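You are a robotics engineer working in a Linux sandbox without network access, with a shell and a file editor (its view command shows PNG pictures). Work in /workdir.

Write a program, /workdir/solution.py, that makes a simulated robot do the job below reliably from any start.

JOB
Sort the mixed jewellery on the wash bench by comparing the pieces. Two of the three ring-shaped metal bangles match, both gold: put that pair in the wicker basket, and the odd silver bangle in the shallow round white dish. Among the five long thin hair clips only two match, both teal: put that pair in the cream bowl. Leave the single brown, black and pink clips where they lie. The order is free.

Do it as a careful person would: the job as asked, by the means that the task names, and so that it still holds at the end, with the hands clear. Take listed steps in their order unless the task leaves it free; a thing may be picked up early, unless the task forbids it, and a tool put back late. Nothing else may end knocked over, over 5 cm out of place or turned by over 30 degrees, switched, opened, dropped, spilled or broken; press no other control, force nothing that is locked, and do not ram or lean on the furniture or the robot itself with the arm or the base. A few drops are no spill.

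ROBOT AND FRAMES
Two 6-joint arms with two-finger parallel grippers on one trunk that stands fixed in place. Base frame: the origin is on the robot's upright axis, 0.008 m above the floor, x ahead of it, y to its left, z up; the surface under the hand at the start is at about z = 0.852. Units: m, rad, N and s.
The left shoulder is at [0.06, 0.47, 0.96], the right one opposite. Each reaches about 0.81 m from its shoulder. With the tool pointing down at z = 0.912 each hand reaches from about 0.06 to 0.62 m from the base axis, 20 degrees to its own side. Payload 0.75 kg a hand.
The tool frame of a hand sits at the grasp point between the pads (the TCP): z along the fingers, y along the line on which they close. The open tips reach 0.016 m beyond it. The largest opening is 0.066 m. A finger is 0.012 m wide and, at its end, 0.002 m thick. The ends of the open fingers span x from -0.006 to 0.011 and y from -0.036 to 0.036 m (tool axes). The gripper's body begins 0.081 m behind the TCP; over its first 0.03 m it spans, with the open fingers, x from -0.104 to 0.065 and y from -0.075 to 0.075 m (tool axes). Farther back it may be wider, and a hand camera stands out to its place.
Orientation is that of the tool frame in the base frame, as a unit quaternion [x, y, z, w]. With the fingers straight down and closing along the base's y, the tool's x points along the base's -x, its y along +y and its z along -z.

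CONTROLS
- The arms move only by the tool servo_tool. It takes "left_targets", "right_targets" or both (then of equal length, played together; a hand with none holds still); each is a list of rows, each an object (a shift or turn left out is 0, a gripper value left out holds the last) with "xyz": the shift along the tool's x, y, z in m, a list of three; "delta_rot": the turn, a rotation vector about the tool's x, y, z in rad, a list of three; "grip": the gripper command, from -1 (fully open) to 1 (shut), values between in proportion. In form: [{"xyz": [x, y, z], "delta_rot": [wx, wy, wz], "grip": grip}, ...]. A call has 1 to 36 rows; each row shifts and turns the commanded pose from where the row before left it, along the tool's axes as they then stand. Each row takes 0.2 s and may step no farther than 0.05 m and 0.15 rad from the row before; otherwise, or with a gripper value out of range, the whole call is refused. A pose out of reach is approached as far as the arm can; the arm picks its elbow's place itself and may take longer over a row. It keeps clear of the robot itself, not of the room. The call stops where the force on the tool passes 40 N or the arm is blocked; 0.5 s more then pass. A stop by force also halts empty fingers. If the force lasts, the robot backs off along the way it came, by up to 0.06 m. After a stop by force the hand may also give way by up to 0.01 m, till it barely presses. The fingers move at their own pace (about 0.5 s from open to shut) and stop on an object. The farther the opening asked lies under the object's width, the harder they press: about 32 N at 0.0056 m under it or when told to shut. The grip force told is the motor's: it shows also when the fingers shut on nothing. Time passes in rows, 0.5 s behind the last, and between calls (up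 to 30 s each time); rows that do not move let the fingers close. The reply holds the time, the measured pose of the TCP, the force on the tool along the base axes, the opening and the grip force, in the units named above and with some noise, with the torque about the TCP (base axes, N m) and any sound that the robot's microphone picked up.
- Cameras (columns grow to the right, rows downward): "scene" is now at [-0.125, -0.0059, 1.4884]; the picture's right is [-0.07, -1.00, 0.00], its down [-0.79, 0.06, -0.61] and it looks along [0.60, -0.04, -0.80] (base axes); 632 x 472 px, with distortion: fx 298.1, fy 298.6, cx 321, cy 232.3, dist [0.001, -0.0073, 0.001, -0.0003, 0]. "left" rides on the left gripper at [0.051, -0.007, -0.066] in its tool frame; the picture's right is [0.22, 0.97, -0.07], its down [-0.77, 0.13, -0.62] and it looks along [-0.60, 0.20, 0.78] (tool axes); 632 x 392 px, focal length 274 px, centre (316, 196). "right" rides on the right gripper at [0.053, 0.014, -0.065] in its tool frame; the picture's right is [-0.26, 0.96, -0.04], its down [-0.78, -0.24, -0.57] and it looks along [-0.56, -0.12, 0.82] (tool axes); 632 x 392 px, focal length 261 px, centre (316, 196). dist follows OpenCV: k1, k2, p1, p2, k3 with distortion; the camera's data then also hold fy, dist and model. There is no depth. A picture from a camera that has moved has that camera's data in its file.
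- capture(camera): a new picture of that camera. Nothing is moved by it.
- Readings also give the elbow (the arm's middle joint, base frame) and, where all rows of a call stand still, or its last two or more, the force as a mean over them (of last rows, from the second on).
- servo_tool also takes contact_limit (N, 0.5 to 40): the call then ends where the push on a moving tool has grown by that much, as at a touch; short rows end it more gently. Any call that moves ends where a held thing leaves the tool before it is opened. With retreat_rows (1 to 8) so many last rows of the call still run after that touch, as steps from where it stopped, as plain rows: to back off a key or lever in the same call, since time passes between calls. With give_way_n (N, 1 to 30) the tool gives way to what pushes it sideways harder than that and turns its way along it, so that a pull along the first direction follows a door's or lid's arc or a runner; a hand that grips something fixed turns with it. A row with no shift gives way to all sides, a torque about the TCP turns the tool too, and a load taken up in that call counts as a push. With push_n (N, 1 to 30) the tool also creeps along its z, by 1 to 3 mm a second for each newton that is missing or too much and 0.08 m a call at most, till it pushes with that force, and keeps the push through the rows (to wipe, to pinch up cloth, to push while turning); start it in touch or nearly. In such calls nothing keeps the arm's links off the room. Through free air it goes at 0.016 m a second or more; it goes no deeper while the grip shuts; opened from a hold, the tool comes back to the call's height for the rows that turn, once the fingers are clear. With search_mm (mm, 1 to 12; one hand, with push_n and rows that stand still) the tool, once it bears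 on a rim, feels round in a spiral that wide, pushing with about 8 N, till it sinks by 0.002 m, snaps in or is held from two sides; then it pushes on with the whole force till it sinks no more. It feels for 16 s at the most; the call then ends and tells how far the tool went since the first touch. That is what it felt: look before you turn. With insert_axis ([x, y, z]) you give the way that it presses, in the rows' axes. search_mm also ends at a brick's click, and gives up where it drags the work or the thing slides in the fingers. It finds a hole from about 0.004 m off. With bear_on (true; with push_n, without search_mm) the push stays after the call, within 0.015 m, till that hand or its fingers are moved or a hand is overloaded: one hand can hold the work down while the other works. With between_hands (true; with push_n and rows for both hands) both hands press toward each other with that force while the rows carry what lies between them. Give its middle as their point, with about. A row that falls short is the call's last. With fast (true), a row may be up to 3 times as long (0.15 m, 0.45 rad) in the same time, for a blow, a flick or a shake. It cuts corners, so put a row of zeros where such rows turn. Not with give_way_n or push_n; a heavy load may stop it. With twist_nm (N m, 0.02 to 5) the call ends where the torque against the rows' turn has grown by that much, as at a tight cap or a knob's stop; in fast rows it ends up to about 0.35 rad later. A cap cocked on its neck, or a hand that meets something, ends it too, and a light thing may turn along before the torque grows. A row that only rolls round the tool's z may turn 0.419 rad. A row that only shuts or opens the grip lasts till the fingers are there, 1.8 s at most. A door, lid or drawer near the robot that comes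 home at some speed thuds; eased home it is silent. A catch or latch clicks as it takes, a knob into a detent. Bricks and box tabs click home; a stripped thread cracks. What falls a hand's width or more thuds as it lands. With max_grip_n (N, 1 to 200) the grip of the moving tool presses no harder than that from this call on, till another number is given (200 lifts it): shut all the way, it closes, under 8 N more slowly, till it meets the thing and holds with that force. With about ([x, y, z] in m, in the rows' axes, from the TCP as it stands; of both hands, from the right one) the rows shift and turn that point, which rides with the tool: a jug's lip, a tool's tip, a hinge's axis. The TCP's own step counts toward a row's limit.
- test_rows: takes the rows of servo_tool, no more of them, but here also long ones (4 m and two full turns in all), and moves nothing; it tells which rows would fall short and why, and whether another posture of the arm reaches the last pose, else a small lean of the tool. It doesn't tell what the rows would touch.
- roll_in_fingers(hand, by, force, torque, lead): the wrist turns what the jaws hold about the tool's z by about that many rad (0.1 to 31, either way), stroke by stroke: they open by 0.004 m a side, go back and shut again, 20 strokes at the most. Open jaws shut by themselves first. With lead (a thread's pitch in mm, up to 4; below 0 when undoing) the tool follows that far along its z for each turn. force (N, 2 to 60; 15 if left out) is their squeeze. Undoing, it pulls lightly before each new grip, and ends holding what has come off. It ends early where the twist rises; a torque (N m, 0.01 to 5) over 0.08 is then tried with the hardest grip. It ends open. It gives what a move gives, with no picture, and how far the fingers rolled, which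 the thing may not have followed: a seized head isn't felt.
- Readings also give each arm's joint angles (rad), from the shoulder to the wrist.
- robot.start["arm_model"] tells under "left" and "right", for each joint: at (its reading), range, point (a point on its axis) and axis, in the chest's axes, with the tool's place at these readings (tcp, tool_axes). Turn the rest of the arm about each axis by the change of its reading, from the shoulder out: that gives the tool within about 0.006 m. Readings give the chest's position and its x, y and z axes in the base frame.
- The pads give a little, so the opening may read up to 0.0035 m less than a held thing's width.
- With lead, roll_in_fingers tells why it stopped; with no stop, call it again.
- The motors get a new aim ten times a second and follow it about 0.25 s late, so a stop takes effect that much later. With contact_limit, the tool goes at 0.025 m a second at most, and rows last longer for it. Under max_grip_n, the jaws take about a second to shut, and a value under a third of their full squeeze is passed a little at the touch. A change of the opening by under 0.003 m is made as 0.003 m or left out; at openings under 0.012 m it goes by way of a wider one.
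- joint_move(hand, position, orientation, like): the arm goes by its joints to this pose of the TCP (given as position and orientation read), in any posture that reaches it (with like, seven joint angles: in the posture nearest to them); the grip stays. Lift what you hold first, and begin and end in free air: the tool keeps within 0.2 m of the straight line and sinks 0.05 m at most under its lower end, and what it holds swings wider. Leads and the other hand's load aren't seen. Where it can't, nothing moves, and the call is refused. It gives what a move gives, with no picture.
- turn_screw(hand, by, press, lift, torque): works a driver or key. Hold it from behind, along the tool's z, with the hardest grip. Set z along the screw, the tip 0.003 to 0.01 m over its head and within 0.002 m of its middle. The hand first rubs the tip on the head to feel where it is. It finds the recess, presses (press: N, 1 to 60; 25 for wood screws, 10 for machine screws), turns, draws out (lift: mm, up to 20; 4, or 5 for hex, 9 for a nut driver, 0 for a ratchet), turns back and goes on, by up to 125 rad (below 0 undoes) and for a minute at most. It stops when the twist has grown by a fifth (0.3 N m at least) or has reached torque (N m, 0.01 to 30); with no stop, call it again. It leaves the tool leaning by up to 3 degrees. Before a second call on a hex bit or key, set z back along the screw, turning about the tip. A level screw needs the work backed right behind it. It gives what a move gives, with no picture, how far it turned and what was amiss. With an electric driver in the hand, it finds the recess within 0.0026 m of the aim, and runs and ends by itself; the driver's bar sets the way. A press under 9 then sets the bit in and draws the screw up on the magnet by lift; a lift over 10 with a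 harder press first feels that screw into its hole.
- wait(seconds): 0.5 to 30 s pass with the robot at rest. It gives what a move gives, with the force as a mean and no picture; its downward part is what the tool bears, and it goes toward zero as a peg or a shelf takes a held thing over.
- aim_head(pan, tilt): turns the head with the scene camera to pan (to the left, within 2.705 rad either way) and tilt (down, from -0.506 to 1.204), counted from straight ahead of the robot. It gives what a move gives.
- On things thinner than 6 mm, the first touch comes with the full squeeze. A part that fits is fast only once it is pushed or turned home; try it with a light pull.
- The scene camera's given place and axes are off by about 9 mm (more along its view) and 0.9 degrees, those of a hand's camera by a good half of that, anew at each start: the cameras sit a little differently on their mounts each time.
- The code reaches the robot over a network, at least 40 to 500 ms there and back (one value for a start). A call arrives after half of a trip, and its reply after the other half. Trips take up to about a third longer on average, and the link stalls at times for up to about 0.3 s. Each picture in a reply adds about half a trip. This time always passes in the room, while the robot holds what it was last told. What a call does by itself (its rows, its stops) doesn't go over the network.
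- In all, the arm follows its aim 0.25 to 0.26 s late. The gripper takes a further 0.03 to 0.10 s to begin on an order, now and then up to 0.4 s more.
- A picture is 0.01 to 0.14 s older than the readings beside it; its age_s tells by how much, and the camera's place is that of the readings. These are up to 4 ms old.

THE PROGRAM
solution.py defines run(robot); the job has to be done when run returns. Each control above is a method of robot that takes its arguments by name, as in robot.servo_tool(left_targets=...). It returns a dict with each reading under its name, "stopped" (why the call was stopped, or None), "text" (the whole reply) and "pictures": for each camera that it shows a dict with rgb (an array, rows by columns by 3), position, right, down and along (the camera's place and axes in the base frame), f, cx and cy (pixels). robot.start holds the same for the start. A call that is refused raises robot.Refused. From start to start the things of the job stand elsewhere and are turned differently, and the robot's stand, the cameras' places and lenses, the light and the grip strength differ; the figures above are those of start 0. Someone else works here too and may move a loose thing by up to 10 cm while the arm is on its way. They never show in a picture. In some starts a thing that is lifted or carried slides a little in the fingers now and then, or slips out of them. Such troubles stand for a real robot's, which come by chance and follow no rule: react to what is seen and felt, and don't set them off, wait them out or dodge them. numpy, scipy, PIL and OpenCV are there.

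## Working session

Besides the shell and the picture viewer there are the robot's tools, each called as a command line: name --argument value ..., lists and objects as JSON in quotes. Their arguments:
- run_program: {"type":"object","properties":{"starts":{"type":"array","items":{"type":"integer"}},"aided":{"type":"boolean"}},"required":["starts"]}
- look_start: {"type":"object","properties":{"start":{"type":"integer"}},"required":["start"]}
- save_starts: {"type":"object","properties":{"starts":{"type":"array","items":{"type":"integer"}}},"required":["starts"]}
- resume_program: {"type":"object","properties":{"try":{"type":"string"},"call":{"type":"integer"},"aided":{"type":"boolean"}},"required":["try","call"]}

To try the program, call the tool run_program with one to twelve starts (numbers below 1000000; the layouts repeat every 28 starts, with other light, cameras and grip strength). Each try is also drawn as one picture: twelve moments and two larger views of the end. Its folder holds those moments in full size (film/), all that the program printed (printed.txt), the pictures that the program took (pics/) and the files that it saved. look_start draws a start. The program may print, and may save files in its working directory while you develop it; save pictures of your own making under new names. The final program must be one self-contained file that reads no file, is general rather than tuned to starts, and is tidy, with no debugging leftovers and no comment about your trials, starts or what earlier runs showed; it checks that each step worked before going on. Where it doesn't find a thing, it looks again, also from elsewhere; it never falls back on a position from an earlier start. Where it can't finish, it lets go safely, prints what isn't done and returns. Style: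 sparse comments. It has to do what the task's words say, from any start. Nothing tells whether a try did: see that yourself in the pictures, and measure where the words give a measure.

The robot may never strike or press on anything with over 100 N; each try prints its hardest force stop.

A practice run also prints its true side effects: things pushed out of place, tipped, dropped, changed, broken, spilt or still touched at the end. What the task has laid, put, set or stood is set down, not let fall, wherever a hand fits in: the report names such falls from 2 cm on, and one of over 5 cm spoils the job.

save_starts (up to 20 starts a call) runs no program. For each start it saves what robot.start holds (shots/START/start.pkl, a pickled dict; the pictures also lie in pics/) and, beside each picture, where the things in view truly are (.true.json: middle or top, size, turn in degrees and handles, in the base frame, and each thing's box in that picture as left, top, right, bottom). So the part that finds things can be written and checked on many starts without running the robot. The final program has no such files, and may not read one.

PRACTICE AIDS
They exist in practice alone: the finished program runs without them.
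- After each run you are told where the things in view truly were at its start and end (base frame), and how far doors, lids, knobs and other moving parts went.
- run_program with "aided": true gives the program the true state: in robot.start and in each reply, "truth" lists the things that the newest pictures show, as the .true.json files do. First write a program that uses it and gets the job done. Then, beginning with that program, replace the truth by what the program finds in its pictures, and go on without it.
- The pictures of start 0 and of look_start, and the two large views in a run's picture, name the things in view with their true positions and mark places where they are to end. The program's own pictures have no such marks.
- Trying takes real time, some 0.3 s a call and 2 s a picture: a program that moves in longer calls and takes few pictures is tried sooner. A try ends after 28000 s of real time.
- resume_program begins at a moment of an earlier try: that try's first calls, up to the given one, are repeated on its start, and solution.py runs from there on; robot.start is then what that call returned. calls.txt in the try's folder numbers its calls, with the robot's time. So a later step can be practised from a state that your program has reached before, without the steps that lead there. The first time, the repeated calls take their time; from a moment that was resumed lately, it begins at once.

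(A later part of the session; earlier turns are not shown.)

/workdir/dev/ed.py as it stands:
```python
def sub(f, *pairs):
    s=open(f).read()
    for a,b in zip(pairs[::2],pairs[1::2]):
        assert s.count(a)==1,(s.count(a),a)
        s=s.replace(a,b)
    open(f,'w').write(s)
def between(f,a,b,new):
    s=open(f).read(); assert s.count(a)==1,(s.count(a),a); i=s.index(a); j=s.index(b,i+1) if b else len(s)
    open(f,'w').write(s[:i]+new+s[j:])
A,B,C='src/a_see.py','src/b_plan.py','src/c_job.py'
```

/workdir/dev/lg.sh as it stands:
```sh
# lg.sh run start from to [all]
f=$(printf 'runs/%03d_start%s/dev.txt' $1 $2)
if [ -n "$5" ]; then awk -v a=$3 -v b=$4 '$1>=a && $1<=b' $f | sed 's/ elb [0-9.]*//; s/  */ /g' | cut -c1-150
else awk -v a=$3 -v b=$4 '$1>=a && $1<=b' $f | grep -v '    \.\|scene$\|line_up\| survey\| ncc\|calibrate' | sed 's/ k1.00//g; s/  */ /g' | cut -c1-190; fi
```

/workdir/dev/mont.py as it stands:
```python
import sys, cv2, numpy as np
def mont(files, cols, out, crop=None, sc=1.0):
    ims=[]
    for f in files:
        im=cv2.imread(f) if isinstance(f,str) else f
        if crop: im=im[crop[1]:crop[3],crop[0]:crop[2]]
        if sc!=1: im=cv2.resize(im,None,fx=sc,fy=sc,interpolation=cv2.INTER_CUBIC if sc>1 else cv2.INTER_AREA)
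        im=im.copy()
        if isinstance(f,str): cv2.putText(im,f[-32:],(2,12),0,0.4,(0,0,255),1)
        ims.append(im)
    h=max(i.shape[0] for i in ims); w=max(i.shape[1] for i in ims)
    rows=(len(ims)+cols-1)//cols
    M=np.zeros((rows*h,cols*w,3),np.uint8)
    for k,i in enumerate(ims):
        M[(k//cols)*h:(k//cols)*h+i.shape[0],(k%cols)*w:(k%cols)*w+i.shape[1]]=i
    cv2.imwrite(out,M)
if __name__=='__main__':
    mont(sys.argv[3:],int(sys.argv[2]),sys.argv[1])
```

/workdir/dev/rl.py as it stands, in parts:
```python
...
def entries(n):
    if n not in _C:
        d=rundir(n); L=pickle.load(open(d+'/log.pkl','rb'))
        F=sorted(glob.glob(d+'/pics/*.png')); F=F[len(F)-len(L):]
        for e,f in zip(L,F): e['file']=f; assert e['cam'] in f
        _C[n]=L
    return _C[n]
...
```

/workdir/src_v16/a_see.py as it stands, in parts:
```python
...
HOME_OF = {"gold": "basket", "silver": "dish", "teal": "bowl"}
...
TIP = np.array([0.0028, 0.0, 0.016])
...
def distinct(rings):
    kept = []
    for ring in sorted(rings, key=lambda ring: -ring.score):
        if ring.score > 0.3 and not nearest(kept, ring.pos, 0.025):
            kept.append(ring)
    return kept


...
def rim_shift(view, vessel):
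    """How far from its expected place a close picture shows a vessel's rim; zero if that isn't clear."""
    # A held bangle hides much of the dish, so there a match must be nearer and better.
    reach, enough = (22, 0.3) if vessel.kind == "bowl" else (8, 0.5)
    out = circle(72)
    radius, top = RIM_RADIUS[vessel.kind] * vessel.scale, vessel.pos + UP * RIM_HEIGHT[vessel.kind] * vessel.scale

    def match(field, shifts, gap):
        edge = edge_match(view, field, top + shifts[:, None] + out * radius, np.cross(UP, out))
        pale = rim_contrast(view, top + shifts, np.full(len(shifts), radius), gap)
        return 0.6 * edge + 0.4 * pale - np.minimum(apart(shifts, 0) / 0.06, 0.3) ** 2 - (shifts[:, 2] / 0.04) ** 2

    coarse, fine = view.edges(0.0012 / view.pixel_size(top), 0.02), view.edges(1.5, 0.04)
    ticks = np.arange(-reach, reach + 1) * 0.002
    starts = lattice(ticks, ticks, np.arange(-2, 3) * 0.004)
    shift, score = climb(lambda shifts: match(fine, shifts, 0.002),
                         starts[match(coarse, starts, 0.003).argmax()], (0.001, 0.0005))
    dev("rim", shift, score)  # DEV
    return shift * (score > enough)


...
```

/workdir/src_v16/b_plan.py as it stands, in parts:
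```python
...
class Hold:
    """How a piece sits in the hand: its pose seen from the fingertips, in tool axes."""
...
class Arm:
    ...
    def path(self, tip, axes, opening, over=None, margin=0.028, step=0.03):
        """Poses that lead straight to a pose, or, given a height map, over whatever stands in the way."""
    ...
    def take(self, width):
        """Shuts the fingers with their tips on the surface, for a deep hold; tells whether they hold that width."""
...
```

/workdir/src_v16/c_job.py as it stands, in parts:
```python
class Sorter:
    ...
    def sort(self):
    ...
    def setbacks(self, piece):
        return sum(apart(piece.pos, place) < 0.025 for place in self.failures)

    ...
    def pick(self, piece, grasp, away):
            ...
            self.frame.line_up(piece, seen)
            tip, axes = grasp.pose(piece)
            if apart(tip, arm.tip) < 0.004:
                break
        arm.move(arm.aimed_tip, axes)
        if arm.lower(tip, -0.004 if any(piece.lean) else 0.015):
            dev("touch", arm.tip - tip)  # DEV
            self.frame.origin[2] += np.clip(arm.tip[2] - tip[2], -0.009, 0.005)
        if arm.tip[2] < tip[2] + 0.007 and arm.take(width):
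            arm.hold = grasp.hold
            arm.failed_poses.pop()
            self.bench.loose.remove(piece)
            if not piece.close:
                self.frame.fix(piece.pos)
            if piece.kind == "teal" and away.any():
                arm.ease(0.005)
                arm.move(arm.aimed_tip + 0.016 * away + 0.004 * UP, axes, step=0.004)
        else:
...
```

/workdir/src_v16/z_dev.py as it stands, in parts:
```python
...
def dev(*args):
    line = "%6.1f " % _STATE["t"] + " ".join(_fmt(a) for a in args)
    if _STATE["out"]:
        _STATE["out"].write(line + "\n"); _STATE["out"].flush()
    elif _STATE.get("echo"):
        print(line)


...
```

View /workdir/dev/m0.png

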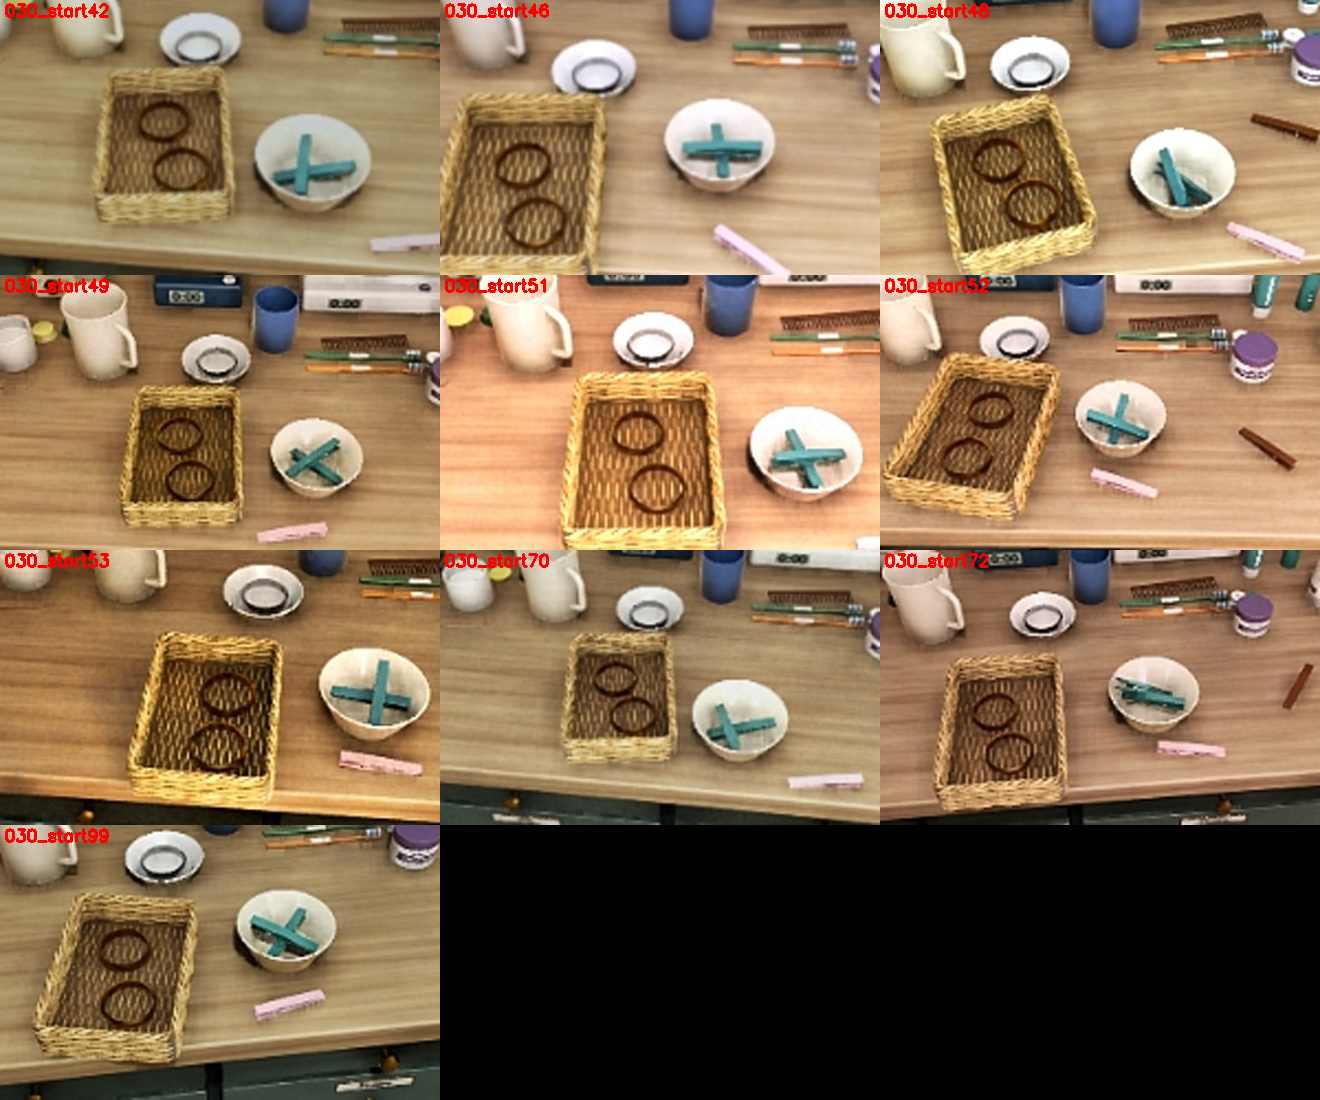

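```bash
cd /workdir && cat > dev/t_rim4.py <<'E'
from rl import *
import re
R=[]
for d in sorted(glob.glob('runs/0[123]*')):
    if int(d[5:8]) not in(17,18,19,22,26,28,29,30): continue
    name='%d:%s'%(int(d[5:8]),d.split('start')[1]); L=entries(name)
    for l in open(d+'/dev.txt'):
        w=l.split()
        if len(w)>3 and w[1]=='pic': k=int(w[2])
        elif len(w)>1 and w[1]=='rim':
            n=[float(x) for x in re.findall(r'(?<![a-z])-?\d+\.?\d*(?:e-\d+)?',l[8:])]
            e=L[k]; h=Hold(**e['hold'])
            if h.kind!='silver': continue
            tip=np.array(e['pic']['position'])-e['axes']@e['campos']-e['origin']+e['axes']@TIP
            held=tip+e['axes']@h.offset
            rings=[np.array(t['centre']) for t in e['truth'] if t['name']=='bangle' and 'centre' in t]
            dish=[np.array(t.get('centre',t.get('top'))) for f in L[:k+1] for t in f['truth'] if t['name']=='spare soap dish']
            if not rings: continue
            ring=min(rings,key=lambda r:np.linalg.norm(r-e['origin']-held))
            if np.linalg.norm(ring-e['origin']-held)>.04: continue
            need=(dish[-1]-ring)-(e['vessels']['dish']['pos']-held)
            R.append((n[3],name,np.round(np.array(n[:2])*1000),np.round(need[:2]*1000)))
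R.sort(key=lambda r:r[0])
for r in R:
    if r[0]<.52 or np.linalg.norm(r[3])>11: print(*r)
for lo,hi in((.2,.4),(.4,.5),(.5,.65),(.65,1)):
    S=np.array([r[2] for r in R if lo<=r[0]<hi]);N=np.array([r[3] for r in R if lo<=r[0]<hi])
    print(lo,hi,len(S),[round(np.sqrt(((N-g*S)**2).sum(1).mean()),1) for g in(0,.5,.75,1)])
E
python3 dev/t_rim4.py
```

```text
0.0 28:90 [0. 0.] [-1. -1.]
0.1663 22:75 [-2.  1.] [ 1. -1.]
0.2513 19:39 [-4. -2.] [-15. -10.]
0.3044 29:95 [-9.  2.] [-7.  7.]
0.3472 29:84 [ 0. -2.] [1. 2.]
0.3483 22:67 [-7. -3.] [-3. 10.]
0.3595 17:11 [  2. -13.] [ -7. -14.]
0.3915 30:51 [ 5. -6.] [ 2. -5.]
0.4059 28:62 [4. 1.] [-1.  4.]
0.4284 30:52 [-2.  5.] [-4.  4.]
0.4423 26:44 [ 3. -5.] [-1. -2.]
0.4503 30:70 [ -5. -18.] [ 18. -14.]
0.4582 18:25 [8. 2.] [1. 6.]
0.4778 18:18 [6. 0.] [5. 6.]
0.4823 19:73 [  8. -10.] [11. -7.]
0.4996 22:47 [1. 4.] [5. 1.]
0.5084 30:49 [ 6. -3.] [3. 5.]
0.5138 29:64 [-3.  2.] [3. 1.]
0.5166 18:22 [-2.  3.] [-4.  5.]
0.5199 17:17 [  8. -11.] [13. -7.]
0.5325 28:101 [  8. -15.] [15. -5.]
0.7642 22:39 [-8.  9.] [-8. 11.]
0.2 0.4 6 [np.float64(11.6), np.float64(9.7), np.float64(9.2), np.float64(9.2)]
0.4 0.5 8 [np.float64(10.4), np.float64(8.9), np.float64(9.0), np.float64(9.7)]
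0.5 0.65 16 [np.float64(8.1), np.float64(6.7), np.float64(6.8), np.float64(7.4)]
0.65 1 44 [np.float64(5.7), np.float64(5.2), np.float64(5.5), np.float64(6.2)]
```

```bash
cd /workdir && cat > dev/t_rim5.py <<'E'
from rl import *
import re
R={'silver':[],'teal':[]}
num=lambda s:[float(x) for x in re.findall(r'(?<![a-z])-?\d+\.?\d*(?:e-\d+)?',s)]
for d in sorted(glob.glob('runs/0[123]*')):
    if int(d[5:8]) not in(17,18,19,22,26,28,29,30): continue
    name='%d:%s'%(int(d[5:8]),d.split('start')[1]); L=entries(name); first=None
    for l in open(d+'/dev.txt'):
        w=l.split()
        if len(w)<2: continue
        if len(w)>3 and w[1]=='pic': k=int(w[2])
        elif w[1]=='survey': first=None
        elif w[1]=='grasp' and first is None: first=np.array(w[3].split(','),float)
        elif w[1]=='spot' and len(w)>3: seen=np.array(w[3].split(','),float)+L[k]['origin']; ax=L[k]['axes']
        elif w[1]=='shut' and first is not None: off=seen-first; ax0=ax
        elif w[1]=='rim':
            n=num(l[8:]); e=L[k]; h=Hold(**e['hold'])
            tip=np.array(e['pic']['position'])-e['axes']@e['campos']-e['origin']+e['axes']@TIP
            held=tip+e['axes']@h.offset
            rings=[np.array(t['centre']) for t in e['truth'] if t['name']==('bangle' if h.kind=='silver' else 'hair clip') and 'centre' in t]
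            dish=[np.array(t.get('centre',t.get('top'))) for f in L[:k+1] for t in f['truth'] if t['name']==('spare soap dish' if h.kind=='silver' else 'salts bowl')]
            if not rings: continue
            ring=min(rings,key=lambda r:np.linalg.norm(r-e['origin']-held))
            if np.linalg.norm(ring-e['origin']-held)>.04 or n[3]==0: continue
            need=(dish[-1]-ring)-(e['vessels'][HOME_OF[h.kind]]['pos']-held)
            R[h.kind].append((name,np.round(np.array(n[:2])*1000),np.round((off-e['origin'])[:2]*1000),np.round(need[:2]*1000),round(np.degrees(Rotation.from_matrix(ax0.T@e['axes']).magnitude()))))
for kind,r in R.items():
    for x in r:
        if np.linalg.norm(x[3])>12: print(*x)
    r=[x for x in r if np.linalg.norm(x[2])<30 and x[0]!='29:42']
    S,O,N=(np.array([x[i] for x in r]).ravel() for i in(1,2,3))
    for A in([S],[O],[S,O]):
        A=np.array(A).T; g=np.linalg.lstsq(A,N,rcond=None)[0]; print(kind,len(r),g,N.std().round(2),(N-A@g).std().round(2),np.abs(N-A@g).max().round(1))
E
python3 dev/t_rim5.py
```

```text
17:11 [  2. -13.] [-9. -3.] [ -7. -14.] 45
17:17 [  8. -11.] [-2. -8.] [13. -7.] 50
19:39 [-4. -2.] [-8. -5.] [-15. -10.] 39
19:73 [  8. -10.] [-4. -9.] [11. -7.] 51
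22:39 [-8.  9.] [-9. 10.] [-8. 11.] 63
28:101 [  8. -15.] [-3. -7.] [15. -5.] 62
30:70 [ -5. -18.] [  6. -15.] [ 18. -14.] 24
silver 74 [0.551] 5.22 4.25 20.8
silver 74 [0.3424] 5.22 4.78 16.0
silver 74 [0.4765 0.1995] 5.22 4.07 19.2
17:11 [-2. -4.] [16.  7.] [  5. -11.] 72
18:14 [-4. 16.] [-5. 21.] [ 4. 21.] 17
18:14 [-2. 13.] [-3. 24.] [ 8. 26.] 40
18:16 [-10.   6.] [-13.   4.] [-17.   5.] 23
19:36 [-1.  2.] [-1. 10.] [ 1. 12.] 24
19:43 [5. 8.] [5. 0.] [13. 10.] 53
22:43 [4. 8.] [4. 1.] [12. 11.] 52
22:44 [-12.   5.] [-14.  12.] [-8.  9.] 14
22:47 [ 2. -2.] [ 1. -3.] [11. -6.] 25
22:69 [ 4. -6.] [-0.  1.] [ 9. -8.] 16
22:75 [ 6. -2.] [1. 8.] [12.  2.] 18
26:44 [-14.   3.] [-15.  14.] [-10.   8.] 14
28:97 [ 2. -6.] [-5. -6.] [11. -5.] 46
29:35 [ 8. -4.] [-54. -27.] [11. -6.] 15
29:37 [ 3. -7.] [ 9. -1.] [17. -7.] 57
29:42 [-5. -2.] [22. -9.] [-26.  35.] 7
29:42 [-5. 17.] [-17.  41.] [ 1. 25.] 65
29:58 [2. 0.] [ 1. 11.] [ 9. 11.] 10
30:42 [-8.  5.] [-2. 25.] [ 3. 16.] 4
30:42 [-3.  5.] [-7. 18.] [-14.   6.] 65
30:70 [-2. -5.] [-1.  6.] [ 21. -10.] 99
30:70 [-4. -2.] [-1.  6.] [22. -9.] 99
teal 147 [0.6613] 5.61 4.65 24.6
teal 147 [0.5252] 5.61 4.87 22.5
teal 147 [0.4738 0.3672] 5.61 4.36 24.3
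```

```bash
cd /workdir && python3 - <<'E'
import sys; sys.path.insert(0,'dev')
from ed import *
sub(A,'''    # A held bangle hides much of the dish, so there a match must be nearer and better.
    reach, enough = (22, 0.3) if vessel.kind == "bowl" else (8, 0.5)
''','''    # A held bangle hides much of the dish, so there a far match can't be trusted.
    reach = 22 if vessel.kind == "bowl" else 8
''','score > enough','score > 0.3')
sub(C,'''        if arm.tip[2] < tip[2] + 0.007 and arm.take(width):
''','''        # Fingers that stop high stand on something, and would drag it along if they shut.
        if arm.tip[2] < tip[2] + (0.004 if self.setbacks(piece) < 3 else 0.007) and arm.take(width):
''')
E
sed -n '/def pick/,/def holds/p' src/c_job.py; python3 - <<'E'
import glob,re,numpy as np
Z=[]
for f in sorted(glob.glob('/workdir/runs/0[23]*/dev.txt')):
    if int(f.split('runs/')[1][:3])<28: continue
    for l in open(f):
        if ' touch ' in l: Z.append(float(re.findall(r'-?\d+\.?\d*(?:e-\d+)?',l[8:])[2])*1000)
print(len(Z),np.sort(Z)[:6],np.sort(Z)[-10:])
E
```

```text
    def pick(self, piece, grasp, away):
        """Takes up a piece, shutting and lifting so that it moves away from a close neighbour."""
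        arm, width = grasp.arm, CLIP_WIDTH if piece.kind == "teal" else RING_OUT - RING_IN
        across = grasp.axes[:, 1] * [1, 1, 0]
        grasp.tip = grasp.tip + across * (away @ piece.axes @ across) * (grasp.opening - width) / 6
        tip, axes = grasp.pose(piece)
        arm.move(tip + HOVER * UP, axes, step=0.02)
        for _ in range(3):
            arm.centre(tip)
            seen = apart(tip, arm.tip) < 0.008 and self.spot(arm.look(), piece, 0.02, 0.01)
            if not seen:
                dev("give up", arm.tip - tip)  # DEV
                arm.withdraw()
                return False
            self.frame.line_up(piece, seen)
            tip, axes = grasp.pose(piece)
            if apart(tip, arm.tip) < 0.004:
                break
        arm.move(arm.aimed_tip, axes)
        if arm.lower(tip, -0.004 if any(piece.lean) else 0.015):
            dev("touch", arm.tip - tip)  # DEV
            self.frame.origin[2] += np.clip(arm.tip[2] - tip[2], -0.009, 0.005)
        # Fingers that stop high stand on something, and would drag it along if they shut.
        if arm.tip[2] < tip[2] + (0.004 if self.setbacks(piece) < 3 else 0.007) and arm.take(width):
            arm.hold = grasp.hold
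            arm.failed_poses.pop()
            self.bench.loose.remove(piece)
            if not piece.close:
                self.frame.fix(piece.pos)
            if piece.kind == "teal" and away.any():
                arm.ease(0.005)
                arm.move(arm.aimed_tip + 0.016 * away + 0.004 * UP, axes, step=0.004)
        else:
            arm.ease(0.006)
            arm.grip(grasp.opening)
        arm.withdraw(all_the_way=not arm.hold)
        return self.holds(arm)

    @staticmethod
    def holds(arm):
167 [-5.6 -4.5 -4.  -3.1 -3.  -2.9] [ 6.   6.1  6.5  7.4  8.4 10.8 11.1 11.2 15.9 31.6]
```

```bash
cd /workdir && python3 - <<'E'
import sys; sys.path.insert(0,'dev')
from ed import *
sub(C,'''        if arm.tip[2] < tip[2] + (0.004 if self.setbacks(piece) < 3 else 0.007) and arm.take(width):
''','''        slack = 0.004 if piece.kind == "teal" and self.setbacks(piece) < 3 else 0.007
        if arm.tip[2] < tip[2] + slack and arm.take(width):
''')
E
python3 dev/brief.py 28 29 30 | grep -E "==|T-?[0-9]+,-?[0-9]+,(8|9|[1-9][0-9])|shut0|LOST|setNO|STOP" | grep -B1 -v "==" | grep -v "^--"
```

```text
== runs/028_start90
106 teal 0.307,-0.195 r p0 r0 c1.82 .80 .79 T-1,-1,0 shut11 rel1.5 STOP@136.0 LOST@141.1
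== runs/029_start58
7 gold 0.365,0.276 l p0 r0 c0.06 .84 .76 T-1,0,16
27 gold 0.365,0.276 l p0 r0 c0.06 .87 .74 T-2,-2,11 shut6 rel0.1 set0,-1,6 .77
70 gold 0.459,0.239 l p10 r0 c0.38 .84 .66 .65 T0,-3,32
== runs/029_start95
273 silver 0.529,-0.117 r p41 r8 c8.83 .69 .69 .70 .63 T2,2,11 shut4 rel7.0 rim-9,2,-4(0.30) set0,1,1 NONE NONE I2
== runs/030_start46
170 teal 0.398,-0.280 r p0 r0 c7.50 .76 .58 .63 T0,2,11 shut0
== runs/030_start52
186 silver 0.526,-0.033 l p35 r0 c5.19 .81 .61 T1,-2,8 shut7 rel2.9 rim-2,5,0(0.43) set0,-2,0 .81
== runs/030_start70
156 teal 0.369,-0.275 r p0 r0 c4.26 .83 .57 .73 .68 T-1,1,1 shut12 rel3.9 rim-2,-5,-2(0.59) nccbowl0.42 setNO0,0,33 rel3.5 rim-4,-2,0(0.53) set2,1,1 cov2.4
```

```bash
cd /workdir && sh dev/lg.sh 29 58 14 56 a | grep -v "pic\|survey\|ncc" | cut -c1-110;  sh dev/lg.sh 29 58 76 90 a | grep -v "pic\|survey\|ncc" | cut -c1-110
```

```text
 15.1 . l 4 [0.3884 0.3023 0.8911] lag [-0.5 -2. 6. ] F [0.4, -1.2, 5.4] 0.026 
 15.9 . l 1 [0.3895 0.3038 0.8905] lag [ 0.1 -2.8 4.6] F [0.9, -1.3, 5.8] 0.026 
 15.9 spot <gold 0.367,0.274,-0.012 y0 k1.00 s0.76 t-0.93>
 15.9 line_up [ 0.0103 -0.0005 -0.0152] [ 0.0103 -0.0005 0.8448]
 17.1 . l 1 [0.3896 0.304 0.8905] lag [ 0.2 -2.6 4.6] F [-0.6, -1.2, 5.4] 0.026 
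 17.9 . l 1 [0.3917 0.3032 0.884 ] lag [ 1.3 -2.4 6.1] F [2.9, -1.6, 6.2] 0.026 
 18.7 . l 1 [0.3926 0.3025 0.8758] lag [ 2.2 -3.1 5.9] F [4.0, -0.6, 6.8] 0.026 
 19.5 . l 1 [0.3919 0.303 0.8674] lag [ 2.5 -2.6 5.5] F [2.8, 0.1, 6.3] 0.026 
 20.3 . l 1 [0.3917 0.303 0.8603] lag [ 2.3 -2.6 6.4] F [1.4, -0.3, 10.7] 0.026 
 21.2 . l 1 [0.3921 0.3031 0.86 ] lag [ 2.6 -2.5 14.2] F [1.1, 0.3, 27.9] 0.026 
 22.0 . l 1 [0.3902 0.3027 0.8607] lag [-1.7 -0.3 -3.4] F [-5.3, 3.3, -3.9] 0.026 
 22.0 touch [-0.0008 0.0002 0.0159]
 22.8 . l 1 [0.3867 0.3022 0.8618] lag [-3.2 -0.5 -4.9] F [-7.1, 2.7, -5.6] 0.026 
 23.8 . l 2 [0.3867 0.3022 0.8618] lag [-3.2 -0.5 -4.9] F [-8.3, 2.7, -6.1] 0.026 
 25.7 . l 6 [0.3686 0.3147 0.9532] lag [ -1.9 -0.9 -10.6] F [-0.8, -0.5, -9.1] 0.026 
 27.5 . l 6 [0.2539 0.446 1.0559] lag [ 4.1 -3.7 -3.9] F [7.5, -1.9, 0.5] 0.0661 
 27.5 grasp <gold 0.365,0.276,0.000 y0 k1.00 s0.89 t-0.32> left 0 0 0.026 0.06236 basket
 31.9 . l 8 [0.369 0.3158 0.9532] lag [-2.5 2.4 1.2] F [-12.6, 7.4, -2.8] 0.026 
 31.9 spot <gold 0.373,0.277,-0.003 y0 k1.00 s0.87 t-0.36>
 31.9 line_up [ 0.0077 0.0017 -0.0031] [0.0077 0.0017 0.8569]
 33.8 . l 4 [0.397 0.2991 0.8917] lag [ 2. -0.3 6.8] F [3.7, -2.0, 6.9] 0.026 
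 34.6 . l 1 [0.3962 0.299 0.8899] lag [ 3.4 -1. 1.8] F [5.8, -1.5, 2.9] 0.026 
 34.6 spot <gold 0.368,0.275,-0.007 y0 k1.00 s0.74 t-0.45>
 34.6 line_up [ 0.0111 0.001 -0.0106] [0.0111 0.001 0.8494]
 35.8 . l 1 [0.3959 0.299 0.8899] lag [ 3.1 -1. 1.8] F [3.9, -0.4, 1.2] 0.026 
 36.6 . l 1 [0.3962 0.2989 0.8858] lag [ 1.8 -1.1 5.7] F [3.2, -1.9, 7.3] 0.026 
 37.5 . l 1 [0.3979 0.298 0.8779] lag [ 2.1 -2. 5.8] F [2.7, -1.9, 7.0] 0.026 
 38.3 . l 1 [0.3984 0.298 0.8703] lag [ 2.6 -2. 6.2] F [2.7, -1.5, 6.7] 0.026 
 39.1 . l 1 [0.3989 0.2978 0.8622] lag [ 3.1 -2.2 6.1] F [3.9, -1.4, 6.6] 0.026 
 39.9 . l 1 [0.3993 0.2977 0.8601] lag [ 3.4 -2.3 11.9] F [4.2, -1.0, 21.2] 0.0258 
 40.8 . l 1 [0.3969 0.2973 0.8607] lag [-2.2 -0.4 -3.5] F [-7.5, 3.6, -5.0] 0.026 
 40.8 touch [-0.0016 -0.0017 0.0112]
 42.8 . l 2 [0.3963 0.2965 0.8611] lag [-2.7 -1.1 -3.1] F [-1.1, -0.6, -1.4] 0.0101 
 43.6 . l 1 [0.3976 0.296 0.8613] lag [-1.5 -1.5 -0.4] F [-3.1, -0.2, 0.7] 0.0101 
 44.4 . l 1 [0.3988 0.2952 0.861 ] lag [-0.4 -2.3 1.9] F [1.5, -1.3, 2.1] 0.0101 
 45.2 . l 1 [0.4006 0.2943 0.861 ] lag [ 1.3 -3.1 4.4] F [1.4, -2.0, 4.1] 0.0101 
 46.1 . l 1 [0.4013 0.2941 0.8604] lag [ 1.9 -3.3 6.3] F [4.3, -1.7, 12.0] 0.0104 
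 46.9 . l 1 [0.4017 0.294 0.8602] lag [ 2.3 -3.4 8.6] F [4.5, -2.2, 15.3] 0.0104 
 47.7 . l 1 [0.4022 0.2935 0.8603] lag [ 2.7 -3.8 11.2] F [3.5, -2.5, 18.8] 0.0104 
 48.5 . l 1 [0.4024 0.2935 0.8602] lag [ 2.9 -3.8 13.6] F [3.7, -1.6, 22.9] 0.0104 
 49.3 . l 1 [0.4024 0.2931 0.8604] lag [ 0. -0.3 2.2] F [5.9, -3.3, 10.1] 0.0101 
 50.6 . l 2 [0.4026 0.2928 0.8607] lag [ 0.2 -0.6 2.5] F [1.0, -0.8, 7.7] 0.0064 
 50.6 shut 0.0064
 51.8 . l 3 [0.3981 0.2942 0.8858] lag [ -3.7 0.6 -13. ] F [-1.2, 1.0, -10.3] 0.0064 
 51.8 release 0.05436 [-0.0432 -0.0095 0.008 ] [0. 0.]
 54.6 . l 9 [0.3491 0.1055 0.9566] lag [-2. 2.8 2.2] F [-12.1, 16.4, -6.2] 0.0064 
 76.2 . l 4 [0.4769 0.2669 0.8863] lag [-3. 1.3 0.8] F [-14.8, 8.5, -0.3] 0.026 
 77.0 . l 1 [0.4812 0.2648 0.8854] lag [-2. 0.4 -0.1] F [-14.7, 8.5, -0.8] 0.026 
 77.0 spot <gold 0.464,0.235,-0.012 y0 k1.00 s0.66 t-0.70>
 77.0 line_up [-0.003 -0.005 -0.0098] [ 0.009 -0.0043 0.8446]
 78.1 . l 1 [0.4865 0.2612 0.8862] lag [-0.3 0.5 0.7] F [-17.1, 8.6, -2.0] 0.026 
 78.9 . l 1 [0.4854 0.261 0.8861] lag [ 0.2 -0.1 -1.7] F [-10.7, 5.7, -2.2] 0.026 
 78.9 spot <gold 0.462,0.239,-0.008 y0 k1.00 s0.65 t-0.40>
 78.9 line_up [ 0.0001 -0.0051 -0.0176] [ 0.012 -0.0043 0.8368]
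 80.0 . l 1 [0.4853 0.2609 0.8861] lag [ 0.1 -0.2 -1.7] F [-10.5, 5.7, -3.1] 0.026 
 80.8 . l 1 [0.4873 0.2602 0.8836] lag [ 0.4 -1.3 3.8] F [-2.9, 1.6, 3.8] 0.026 
 81.6 . l 1 [0.4893 0.2589 0.878 ] lag [ 2.3 -2.5 6.2] F [4.2, -0.9, 6.2] 0.026 
 82.5 . l 1 [0.4884 0.2601 0.8704] lag [ 2.1 -2.9 6.6] F [4.1, -1.3, 9.7] 0.026 
 83.3 . l 1 [0.4901 0.2589 0.8694] lag [ 3.6 -4. 13.6] F [8.3, -4.2, 18.1] 0.026 
 84.1 . l 1 [0.4876 0.2582 0.8693] lag [-2.3 -0.7 -4.1] F [-10.8, 4.6, -3.3] 0.026 
 84.1 touch [-0.0004 -0.0034 0.0316]
 84.9 . l 1 [0.4843 0.2576 0.8696] lag [-3. -0.5 -5.7] F [-11.0, 4.5, -4.6] 0.026 
 85.9 . l 2 [0.4842 0.2576 0.8698] lag [-3.1 -0.5 -5.5] F [-10.1, 5.6, -4.2] 0.026 
 87.7 . l 6 [0.4591 0.2752 0.9599] lag [ 3. -2.8 -10.4] F [16.0, -9.4, 0.9] 0.026 
 90.0 . l 8 [0.2546 0.4501 1.0508] lag [ 4.7 0.4 -1. ] F [11.1, -1.3, 6.3] 0.0661 
 90.0 grasp <gold 0.460,0.238,0.000 y0 k1.00 s0.82 t-0.28> left 10 0 0.026 0.3807 basket
```

```bash
cd /workdir && wc -l src/*.py && cat src/c_job.py
```

```text
  744 src/a_see.py
  400 src/b_plan.py
  344 src/c_job.py
   75 src/z_dev.py
 1563 total


class Sorter:
    def __init__(self, robot):
        self.robot = robot
        self.frame = Frame(np.array(robot.start["pictures"]["scene"]["position"]))
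        self.arms = [Arm(robot, side, self.frame.origin) for side in ("left", "right")]
        self.bench = Bench()
        self.surveyed = None
        self.failures = []

    def sort(self):
        for _ in range(30):
            try:
                if not self.advance():
                    break
            except Blocked as reason:
                print("A move ended early:", reason)
                self.recover()

    def advance(self):
        """Looks at the bench and deals with one piece; tells whether there was anything to do."""
        self.survey()
        for arm in self.arms:
            if self.holds(arm):
                self.deliver(arm, self.home_of(arm.hold))
                return True
        piece = self.next_piece() or self.search()
        if piece:
            self.failures.append(piece.pos)
            if self.transfer(piece):
                self.failures.pop()
        return bool(piece)

    def finish(self):
        for arm in self.arms:
            for _ in range(3):
                try:
                    self.put_aside(arm)
                    self.park(arm)
                    break
                except Blocked:
                    self.recover()
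        for kind in WANTED:
            if self.bench.missing(kind):
                print(f"Not done: {NAME[kind]}s seen in the {HOME_OF[kind]}: {self.bench.count(kind)} of {WANTED[kind]}.")
        if not any(map(self.bench.missing, WANTED)):
            print("All five pieces are sorted.")

    def recover(self):
        for arm in self.arms:
            if not arm.parked:
                with contextlib.suppress(Blocked):
                    arm.withdraw()

    def park(self, arm):
        if not arm.parked:
            tip = np.array([0.25, 0.45 * np.sign(arm.shoulder[1]), 0.21]) - arm.origin * [1, 1, 0]
            arm.move(tip, DOWN, None if arm.hold else FULL_OPEN, over=self.bench.heights(), step=0.04)
            if not arm.calibrated:
                arm.calibrate()
            arm.parked = True

    def clear_way(self, arm):
        for other in self.arms:
            if other is not arm:
                self.park(other)

    def scene(self):
        view = View(self.robot.capture(camera="scene")["pictures"]["scene"], -UP * NOMINAL_BENCH_Z)
        return view.hiding([hull for arm in self.arms if not arm.parked for hull in arm.hulls()], 4)

    def has_moved(self, thing):
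        """Whether a thing has left its place since the last survey; None if an arm hides it."""
        return is_changed(self.surveyed, self.scene(), thing)

    def survey(self):
        for arm in self.arms:
            self.park(arm)
        for pan, tilt in ((0.0, 0.85), (0.25, 0.95), (-0.25, 0.75)):
            if len(self.bench.vessels) < 3:
                self.robot.aim_head(pan=pan, tilt=tilt)
            self.surveyed = self.scene()
            self.bench.read(self.surveyed)
            if len(self.bench.vessels) == 3:
                break
        dev("survey", *self.bench.vessels.values(), *self.bench.loose)  # DEV

    def home_of(self, piece):
        return self.bench.vessels.get(HOME_OF[piece.kind])

    def setbacks(self, piece):
        return sum(apart(piece.pos, place) < 0.025 for place in self.failures)

    def next_piece(self):
        pieces = [piece for piece in self.bench.loose
                  if self.home_of(piece) and self.bench.missing(piece.kind) and self.setbacks(piece) < 6]
        return min(pieces, default=None,
                   key=lambda piece: (self.setbacks(piece) // 2, ["gold", "teal", "silver"].index(piece.kind), -piece.score))

    def search(self):
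        """Looks with the hands into the vessels, behind them and elsewhere, till a missing piece shows."""
        bench = self.bench
        for stray in list(bench.loose):
            if not bench.missing(stray.kind) and not self.setbacks(stray):
                self.failures.append(stray.pos)
                bench.stored = [piece for piece in bench.stored if piece.kind != stray.kind]
                self.inspect(self.home_of(stray).pos)
        kinds = [kind for kind in sorted(WANTED, key=bench.missing, reverse=True) if HOME_OF[kind] in bench.vessels]
        spots = [bench.vessels[HOME_OF[kind]].pos + [ahead, 0, 0] for kind in kinds for ahead in (0.0, 0.11)]
        for spot in spots + list(lattice([-0.45, -0.25, 0.25, 0.45], [0.30, 0.50], [0.0])[:, [1, 0, 2]]):
            if self.next_piece() or not any(map(bench.missing, kinds)):
                break
            self.inspect(spot)
        return self.next_piece()

    def inspect(self, spot):
        self.bench.inspect(self.look_down_on(spot), spot)

    def look_down_on(self, spot):
        """A hand camera picture of a place, from as steeply above as an arm can get."""
        self.frame.centre_on(spot)
        yaw, pitch = np.radians(lattice(np.arange(0, 360, 20), np.arange(-50, 51, 10))).T
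        axes = tool_axes(yaw, pitch, 0 * yaw)
        sight = axes @ [-0.3, 0, 0.954]
        options = []
        for arm in self.arms:
            tips = spot + sight * 0.23 / sight[:, 2:] - axes @ (arm.camera_pos - TIP)
            cost = arm.strain(tips, axes) + 10 * (1 + sight[:, 2])
            options.append((cost.min(), arm, tips[cost.argmin()], axes[cost.argmin()]))
        cost, arm, tip, axes = min(options, key=lambda option: option[0])
        self.frame.centre_on(spot, arm.side)
        if np.isfinite(cost):
            self.clear_way(arm)
            arm.move(tip, axes, FULL_OPEN, over=self.bench.heights())
        return arm.look()

    def spots_in(self, target):
        return resting_spots(target, self.bench.count("teal") > 0)

    def plan(self, piece, heights, arms):
        """A grasp and where it takes the piece: home, or to a bare place from where that is much easier."""
        home = self.home_of(piece)
        grasp = plan_transfer(arms, piece, self.spots_in(home), heights)
        plan, to_beat = ((grasp, home), grasp.cost - 3) if grasp else (None, np.inf)
        for place in self.bench.free_places(heights):
            if to_beat < 5:
                break
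            onward = plan_transfer(self.arms, Thing(piece.kind, place.pos), self.spots_in(home), heights)
            grasp = onward and onward.cost < to_beat and plan_transfer(arms, piece, self.spots_in(place), heights)
            if grasp and grasp.cost + onward.cost < to_beat:
                plan, to_beat = (grasp, place), grasp.cost + onward.cost
        return plan

    def transfer(self, piece):
        self.frame.centre_on(piece.pos)
        lined_up = []
        for _ in range(5):
            heights = self.bench.heights(without=piece)
            plan = lined_up and self.plan(piece, heights, lined_up) or self.plan(piece, heights, self.arms)
            if not plan:
                return False
            grasp, target = plan
            arm = grasp.arm
            dev("grasp", piece, grasp.arm.side, np.degrees(grasp.hold.pitch), np.degrees(np.arcsin(grasp.axes[2, 1])), grasp.opening, grasp.cost, target.kind)  # DEV
            if arm not in lined_up:
                self.frame.centre_on(piece.pos, arm.side)
            self.clear_way(arm)
            tip, axes = grasp.pose(piece)
            arm.failed_poses.append((tip, axes))
            arm.move(stand_off(tip, axes), axes, grasp.opening, over=heights)
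            expected = self.frame.origin + outline(piece)
            if not self.sight_piece(arm, piece):
                return False
            if apart(self.frame.origin + outline(piece), expected).max() < 0.02 and arm.reaches(*grasp.pose(piece)):
                return self.pick(piece, grasp, way_out(piece, heights)) and self.deliver(arm, target)
            arm.failed_poses.pop()
            lined_up = [arm]
        return False

    def spot(self, view, piece, reach, depth):
        """The piece as a picture shows it near its expected place, or None."""
        if piece.kind == "teal":
            found = [clip for clip in find_clips(view, patch(piece.pos, reach + 0.05, CELL)) if not self.bench.is_home(clip)]
        else:
            area = patch(piece.pos, reach, CELL if reach > 0.04 else 0.002)
            found = [ring for ring in find_rings(view, area, depth, piece.lean)
                     if ring.score > 0.5 and nearest([piece] + self.bench.stored, ring.pos, reach) is piece]
        dev("spot", *found)  # DEV

        def doubt(match):
            offset = match.pos - piece.pos
            neighbours_agree = any(nearest(found, other.pos + offset, 0.015) for other in self.bench.loose if other is not piece)
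            return (np.linalg.norm(offset) + 0.05 * abs(wrap(match.yaw - piece.yaw, np.pi))
                    - 0.1 * match.score - 0.05 * neighbours_agree)

        return min((match for match in found if apart(match.pos, piece.pos) < reach), key=doubt, default=None)

    def sight_piece(self, arm, piece):
        """Checks from close up that a piece is there and is what it seemed, and lines up on it."""
        seen = self.spot(arm.look(), piece, 0.055, 0.025)
        if not seen:
            self.bench.loose.remove(piece)
            self.failures.append(piece.pos)
            return False
        tint = (seen.tint + piece.tint) / 2
        if piece.kind not in ("teal", metal(tint)) and not piece.close:
            self.bench.loose.remove(piece)
            self.bench.add([replace(piece, kind=metal(tint), tint=tint, close=True)])
            return False
        # A large offset is the cameras' error only if the scene camera still sees the piece in its place.
        if apart(seen.pos, piece.pos) > 0.015 and not piece.close and self.has_moved(piece) is not False:
            self.park(arm)
            if self.has_moved(piece):
                return False
        self.frame.line_up(piece, seen)
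        return True

    def pick(self, piece, grasp, away):
        """Takes up a piece, shutting and lifting so that it moves away from a close neighbour."""
        arm, width = grasp.arm, CLIP_WIDTH if piece.kind == "teal" else RING_OUT - RING_IN
        across = grasp.axes[:, 1] * [1, 1, 0]
        grasp.tip = grasp.tip + across * (away @ piece.axes @ across) * (grasp.opening - width) / 6
        tip, axes = grasp.pose(piece)
        arm.move(tip + HOVER * UP, axes, step=0.02)
        for _ in range(3):
            arm.centre(tip)
            seen = apart(tip, arm.tip) < 0.008 and self.spot(arm.look(), piece, 0.02, 0.01)
            if not seen:
                dev("give up", arm.tip - tip)  # DEV
                arm.withdraw()
                return False
            self.frame.line_up(piece, seen)
            tip, axes = grasp.pose(piece)
            if apart(tip, arm.tip) < 0.004:
                break
        arm.move(arm.aimed_tip, axes)
        if arm.lower(tip, -0.004 if any(piece.lean) else 0.015):
            dev("touch", arm.tip - tip)  # DEV
            self.frame.origin[2] += np.clip(arm.tip[2] - tip[2], -0.009, 0.005)
        # Fingers that stop high stand on something, and would drag it along if they shut.
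        slack = 0.004 if piece.kind == "teal" and self.setbacks(piece) < 3 else 0.007
        if arm.tip[2] < tip[2] + slack and arm.take(width):
            arm.hold = grasp.hold
            arm.failed_poses.pop()
            self.bench.loose.remove(piece)
            if not piece.close:
                self.frame.fix(piece.pos)
            if piece.kind == "teal" and away.any():
                arm.ease(0.005)
                arm.move(arm.aimed_tip + 0.016 * away + 0.004 * UP, axes, step=0.004)
        else:
            arm.ease(0.006)
            arm.grip(grasp.opening)
        arm.withdraw(all_the_way=not arm.hold)
        return self.holds(arm)

    @staticmethod
    def holds(arm):
        if arm.hold and arm.opening < 0.0012:
            print(f"The {NAME[arm.hold.kind]} slipped out of the fingers.")
            dev("LOST")  # DEV
            arm.hold = None
        return bool(arm.hold)

    def deliver(self, arm, target):
        watch = target.kind != "bench"
        for _ in range(4):
            if self.place(arm, target, watch):
                return True
            if not arm.hold:
                return False
            self.survey()
            again = self.bench.vessels.get(target.kind, target)
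            watch, target = apart(again.pos, target.pos) > 0.004, again
        self.put_aside(arm)
        return False

    def put_aside(self, arm):
        for place in self.bench.free_places(self.bench.heights()):
            if self.holds(arm):
                self.place(arm, place, watch=False)

    def place(self, arm, target, watch):
        """Sets the held piece down in a vessel or on the bench; with watch, only if the target stays put."""
        self.frame.centre_on(target.pos, arm.side)
        hold, heights, spots = arm.hold, self.bench.heights(), self.spots_in(target)
        cost, tip, axes = plan_release(arm, hold, arm.axes, spots, Space(heights, target.pos))
        if not np.isfinite(cost) or (watch and self.has_moved(target)):
            return False
        dev("release", cost, tip + axes @ hold.offset - target.pos, np.degrees(np.arcsin(axes[2, :2])))  # DEV
        for _ in range(3):
            if hold.kind == "teal":
                # A clip sits at the very fingertips, so it is carried low.
                arm.move(tip + HOVER * UP, axes, over=heights, margin=0.016, step=0.022)
            else:
                arm.move(stand_off(tip, axes), axes, over=heights)
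            if not self.holds(arm) or (watch and self.has_moved(target)):
                return False
            shift = rim_shift(arm.look(), target) if target.kind in RIM_RADIUS else np.zeros(3)
            self.frame.origin += shift - 0.5 * np.clip(shift, -0.01, 0.01)
            if apart(shift, 0) < 0.015:
                break
        arm.failed_poses.append((tip, axes))
        arm.move(tip + HOVER * UP, axes, step=0.02)
        arm.centre(tip)
        ready = self.holds(arm) and apart(tip, arm.tip) < 0.012 and not (watch and self.has_moved(target))
        if ready:
            arm.lower(tip, 0.0 if target.kind in RIM_RADIUS else 0.012)
        dev("set", ready, arm.tip - tip, arm.opening)  # DEV
        if not ready or arm.tip[2] > tip[2] + 0.02:
            arm.withdraw()
            return False
        arm.failed_poses.pop()
        arm.grip(release_opening(hold.kind))
        arm.hold = None
        arm.withdraw()
        resting = Thing(hold.kind, (tip + axes @ hold.offset) * [1, 1, 0] + UP * spots[0, 2], np.arctan2(*axes[1::-1, 0]))
        return target.kind == "bench" or self.confirm(arm, resting)

    def confirm(self, arm, resting):
        """Checks that one more piece now lies in the vessel, if need be from straight above."""
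        arm.grip(FULL_OPEN)
        seen = self.find_stored(arm.look(), resting) or self.find_stored(self.look_down_on(resting.pos * [1, 1, 0]), resting)
        if seen:
            self.bench.stored.append(seen)
        return bool(seen)

    def find_stored(self, view, resting):
        if resting.kind == "teal":
            cover = teal_cover(view, self.home_of(resting))
            dev("cover", cover)  # DEV
            return resting if cover > 0.35 + 0.8 * self.bench.count("teal") else None
        ring = self.spot(view, resting, 0.04, 0.01)
        settled = ring and replace(resting, pos=ring.pos)
        return settled if ring and self.bench.is_home(settled) else None


def run(robot):
    sorter = Sorter(robot)
    try:
        sorter.sort()
    finally:
        sorter.finish()
```

```bash
cd /workdir && cat dev/build.sh && diff -r src src_v16
```

```text
cd /workdir
cat src/a_see.py src/b_plan.py src/c_job.py src/z_dev.py > dev/sol.py
if [ "$1" = final ]; then cat src/a_see.py src/b_plan.py src/c_job.py | grep -v '# DEV' > solution.py; else cp dev/sol.py solution.py; fi
python3 -m py_compile solution.py
diff -r src/a_see.py src_v16/a_see.py
443,444c443,444
<     # A held bangle hides much of the dish, so there a far match can't be trusted.
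<     reach = 22 if vessel.kind == "bowl" else 8
---
>     # A held bangle hides much of the dish, so there a match must be nearer and better.
>     reach, enough = (22, 0.3) if vessel.kind == "bowl" else (8, 0.5)
459c459
<     return shift * (score > 0.3)
---
>     return shift * (score > enough)
diff -r src/c_job.py src_v16/c_job.py
241,243c241
<         # Fingers that stop high stand on something, and would drag it along if they shut.
<         slack = 0.004 if piece.kind == "teal" and self.setbacks(piece) < 3 else 0.007
<         if arm.tip[2] < tip[2] + slack and arm.take(width):
---
>         if arm.tip[2] < tip[2] + 0.007 and arm.take(width):
```

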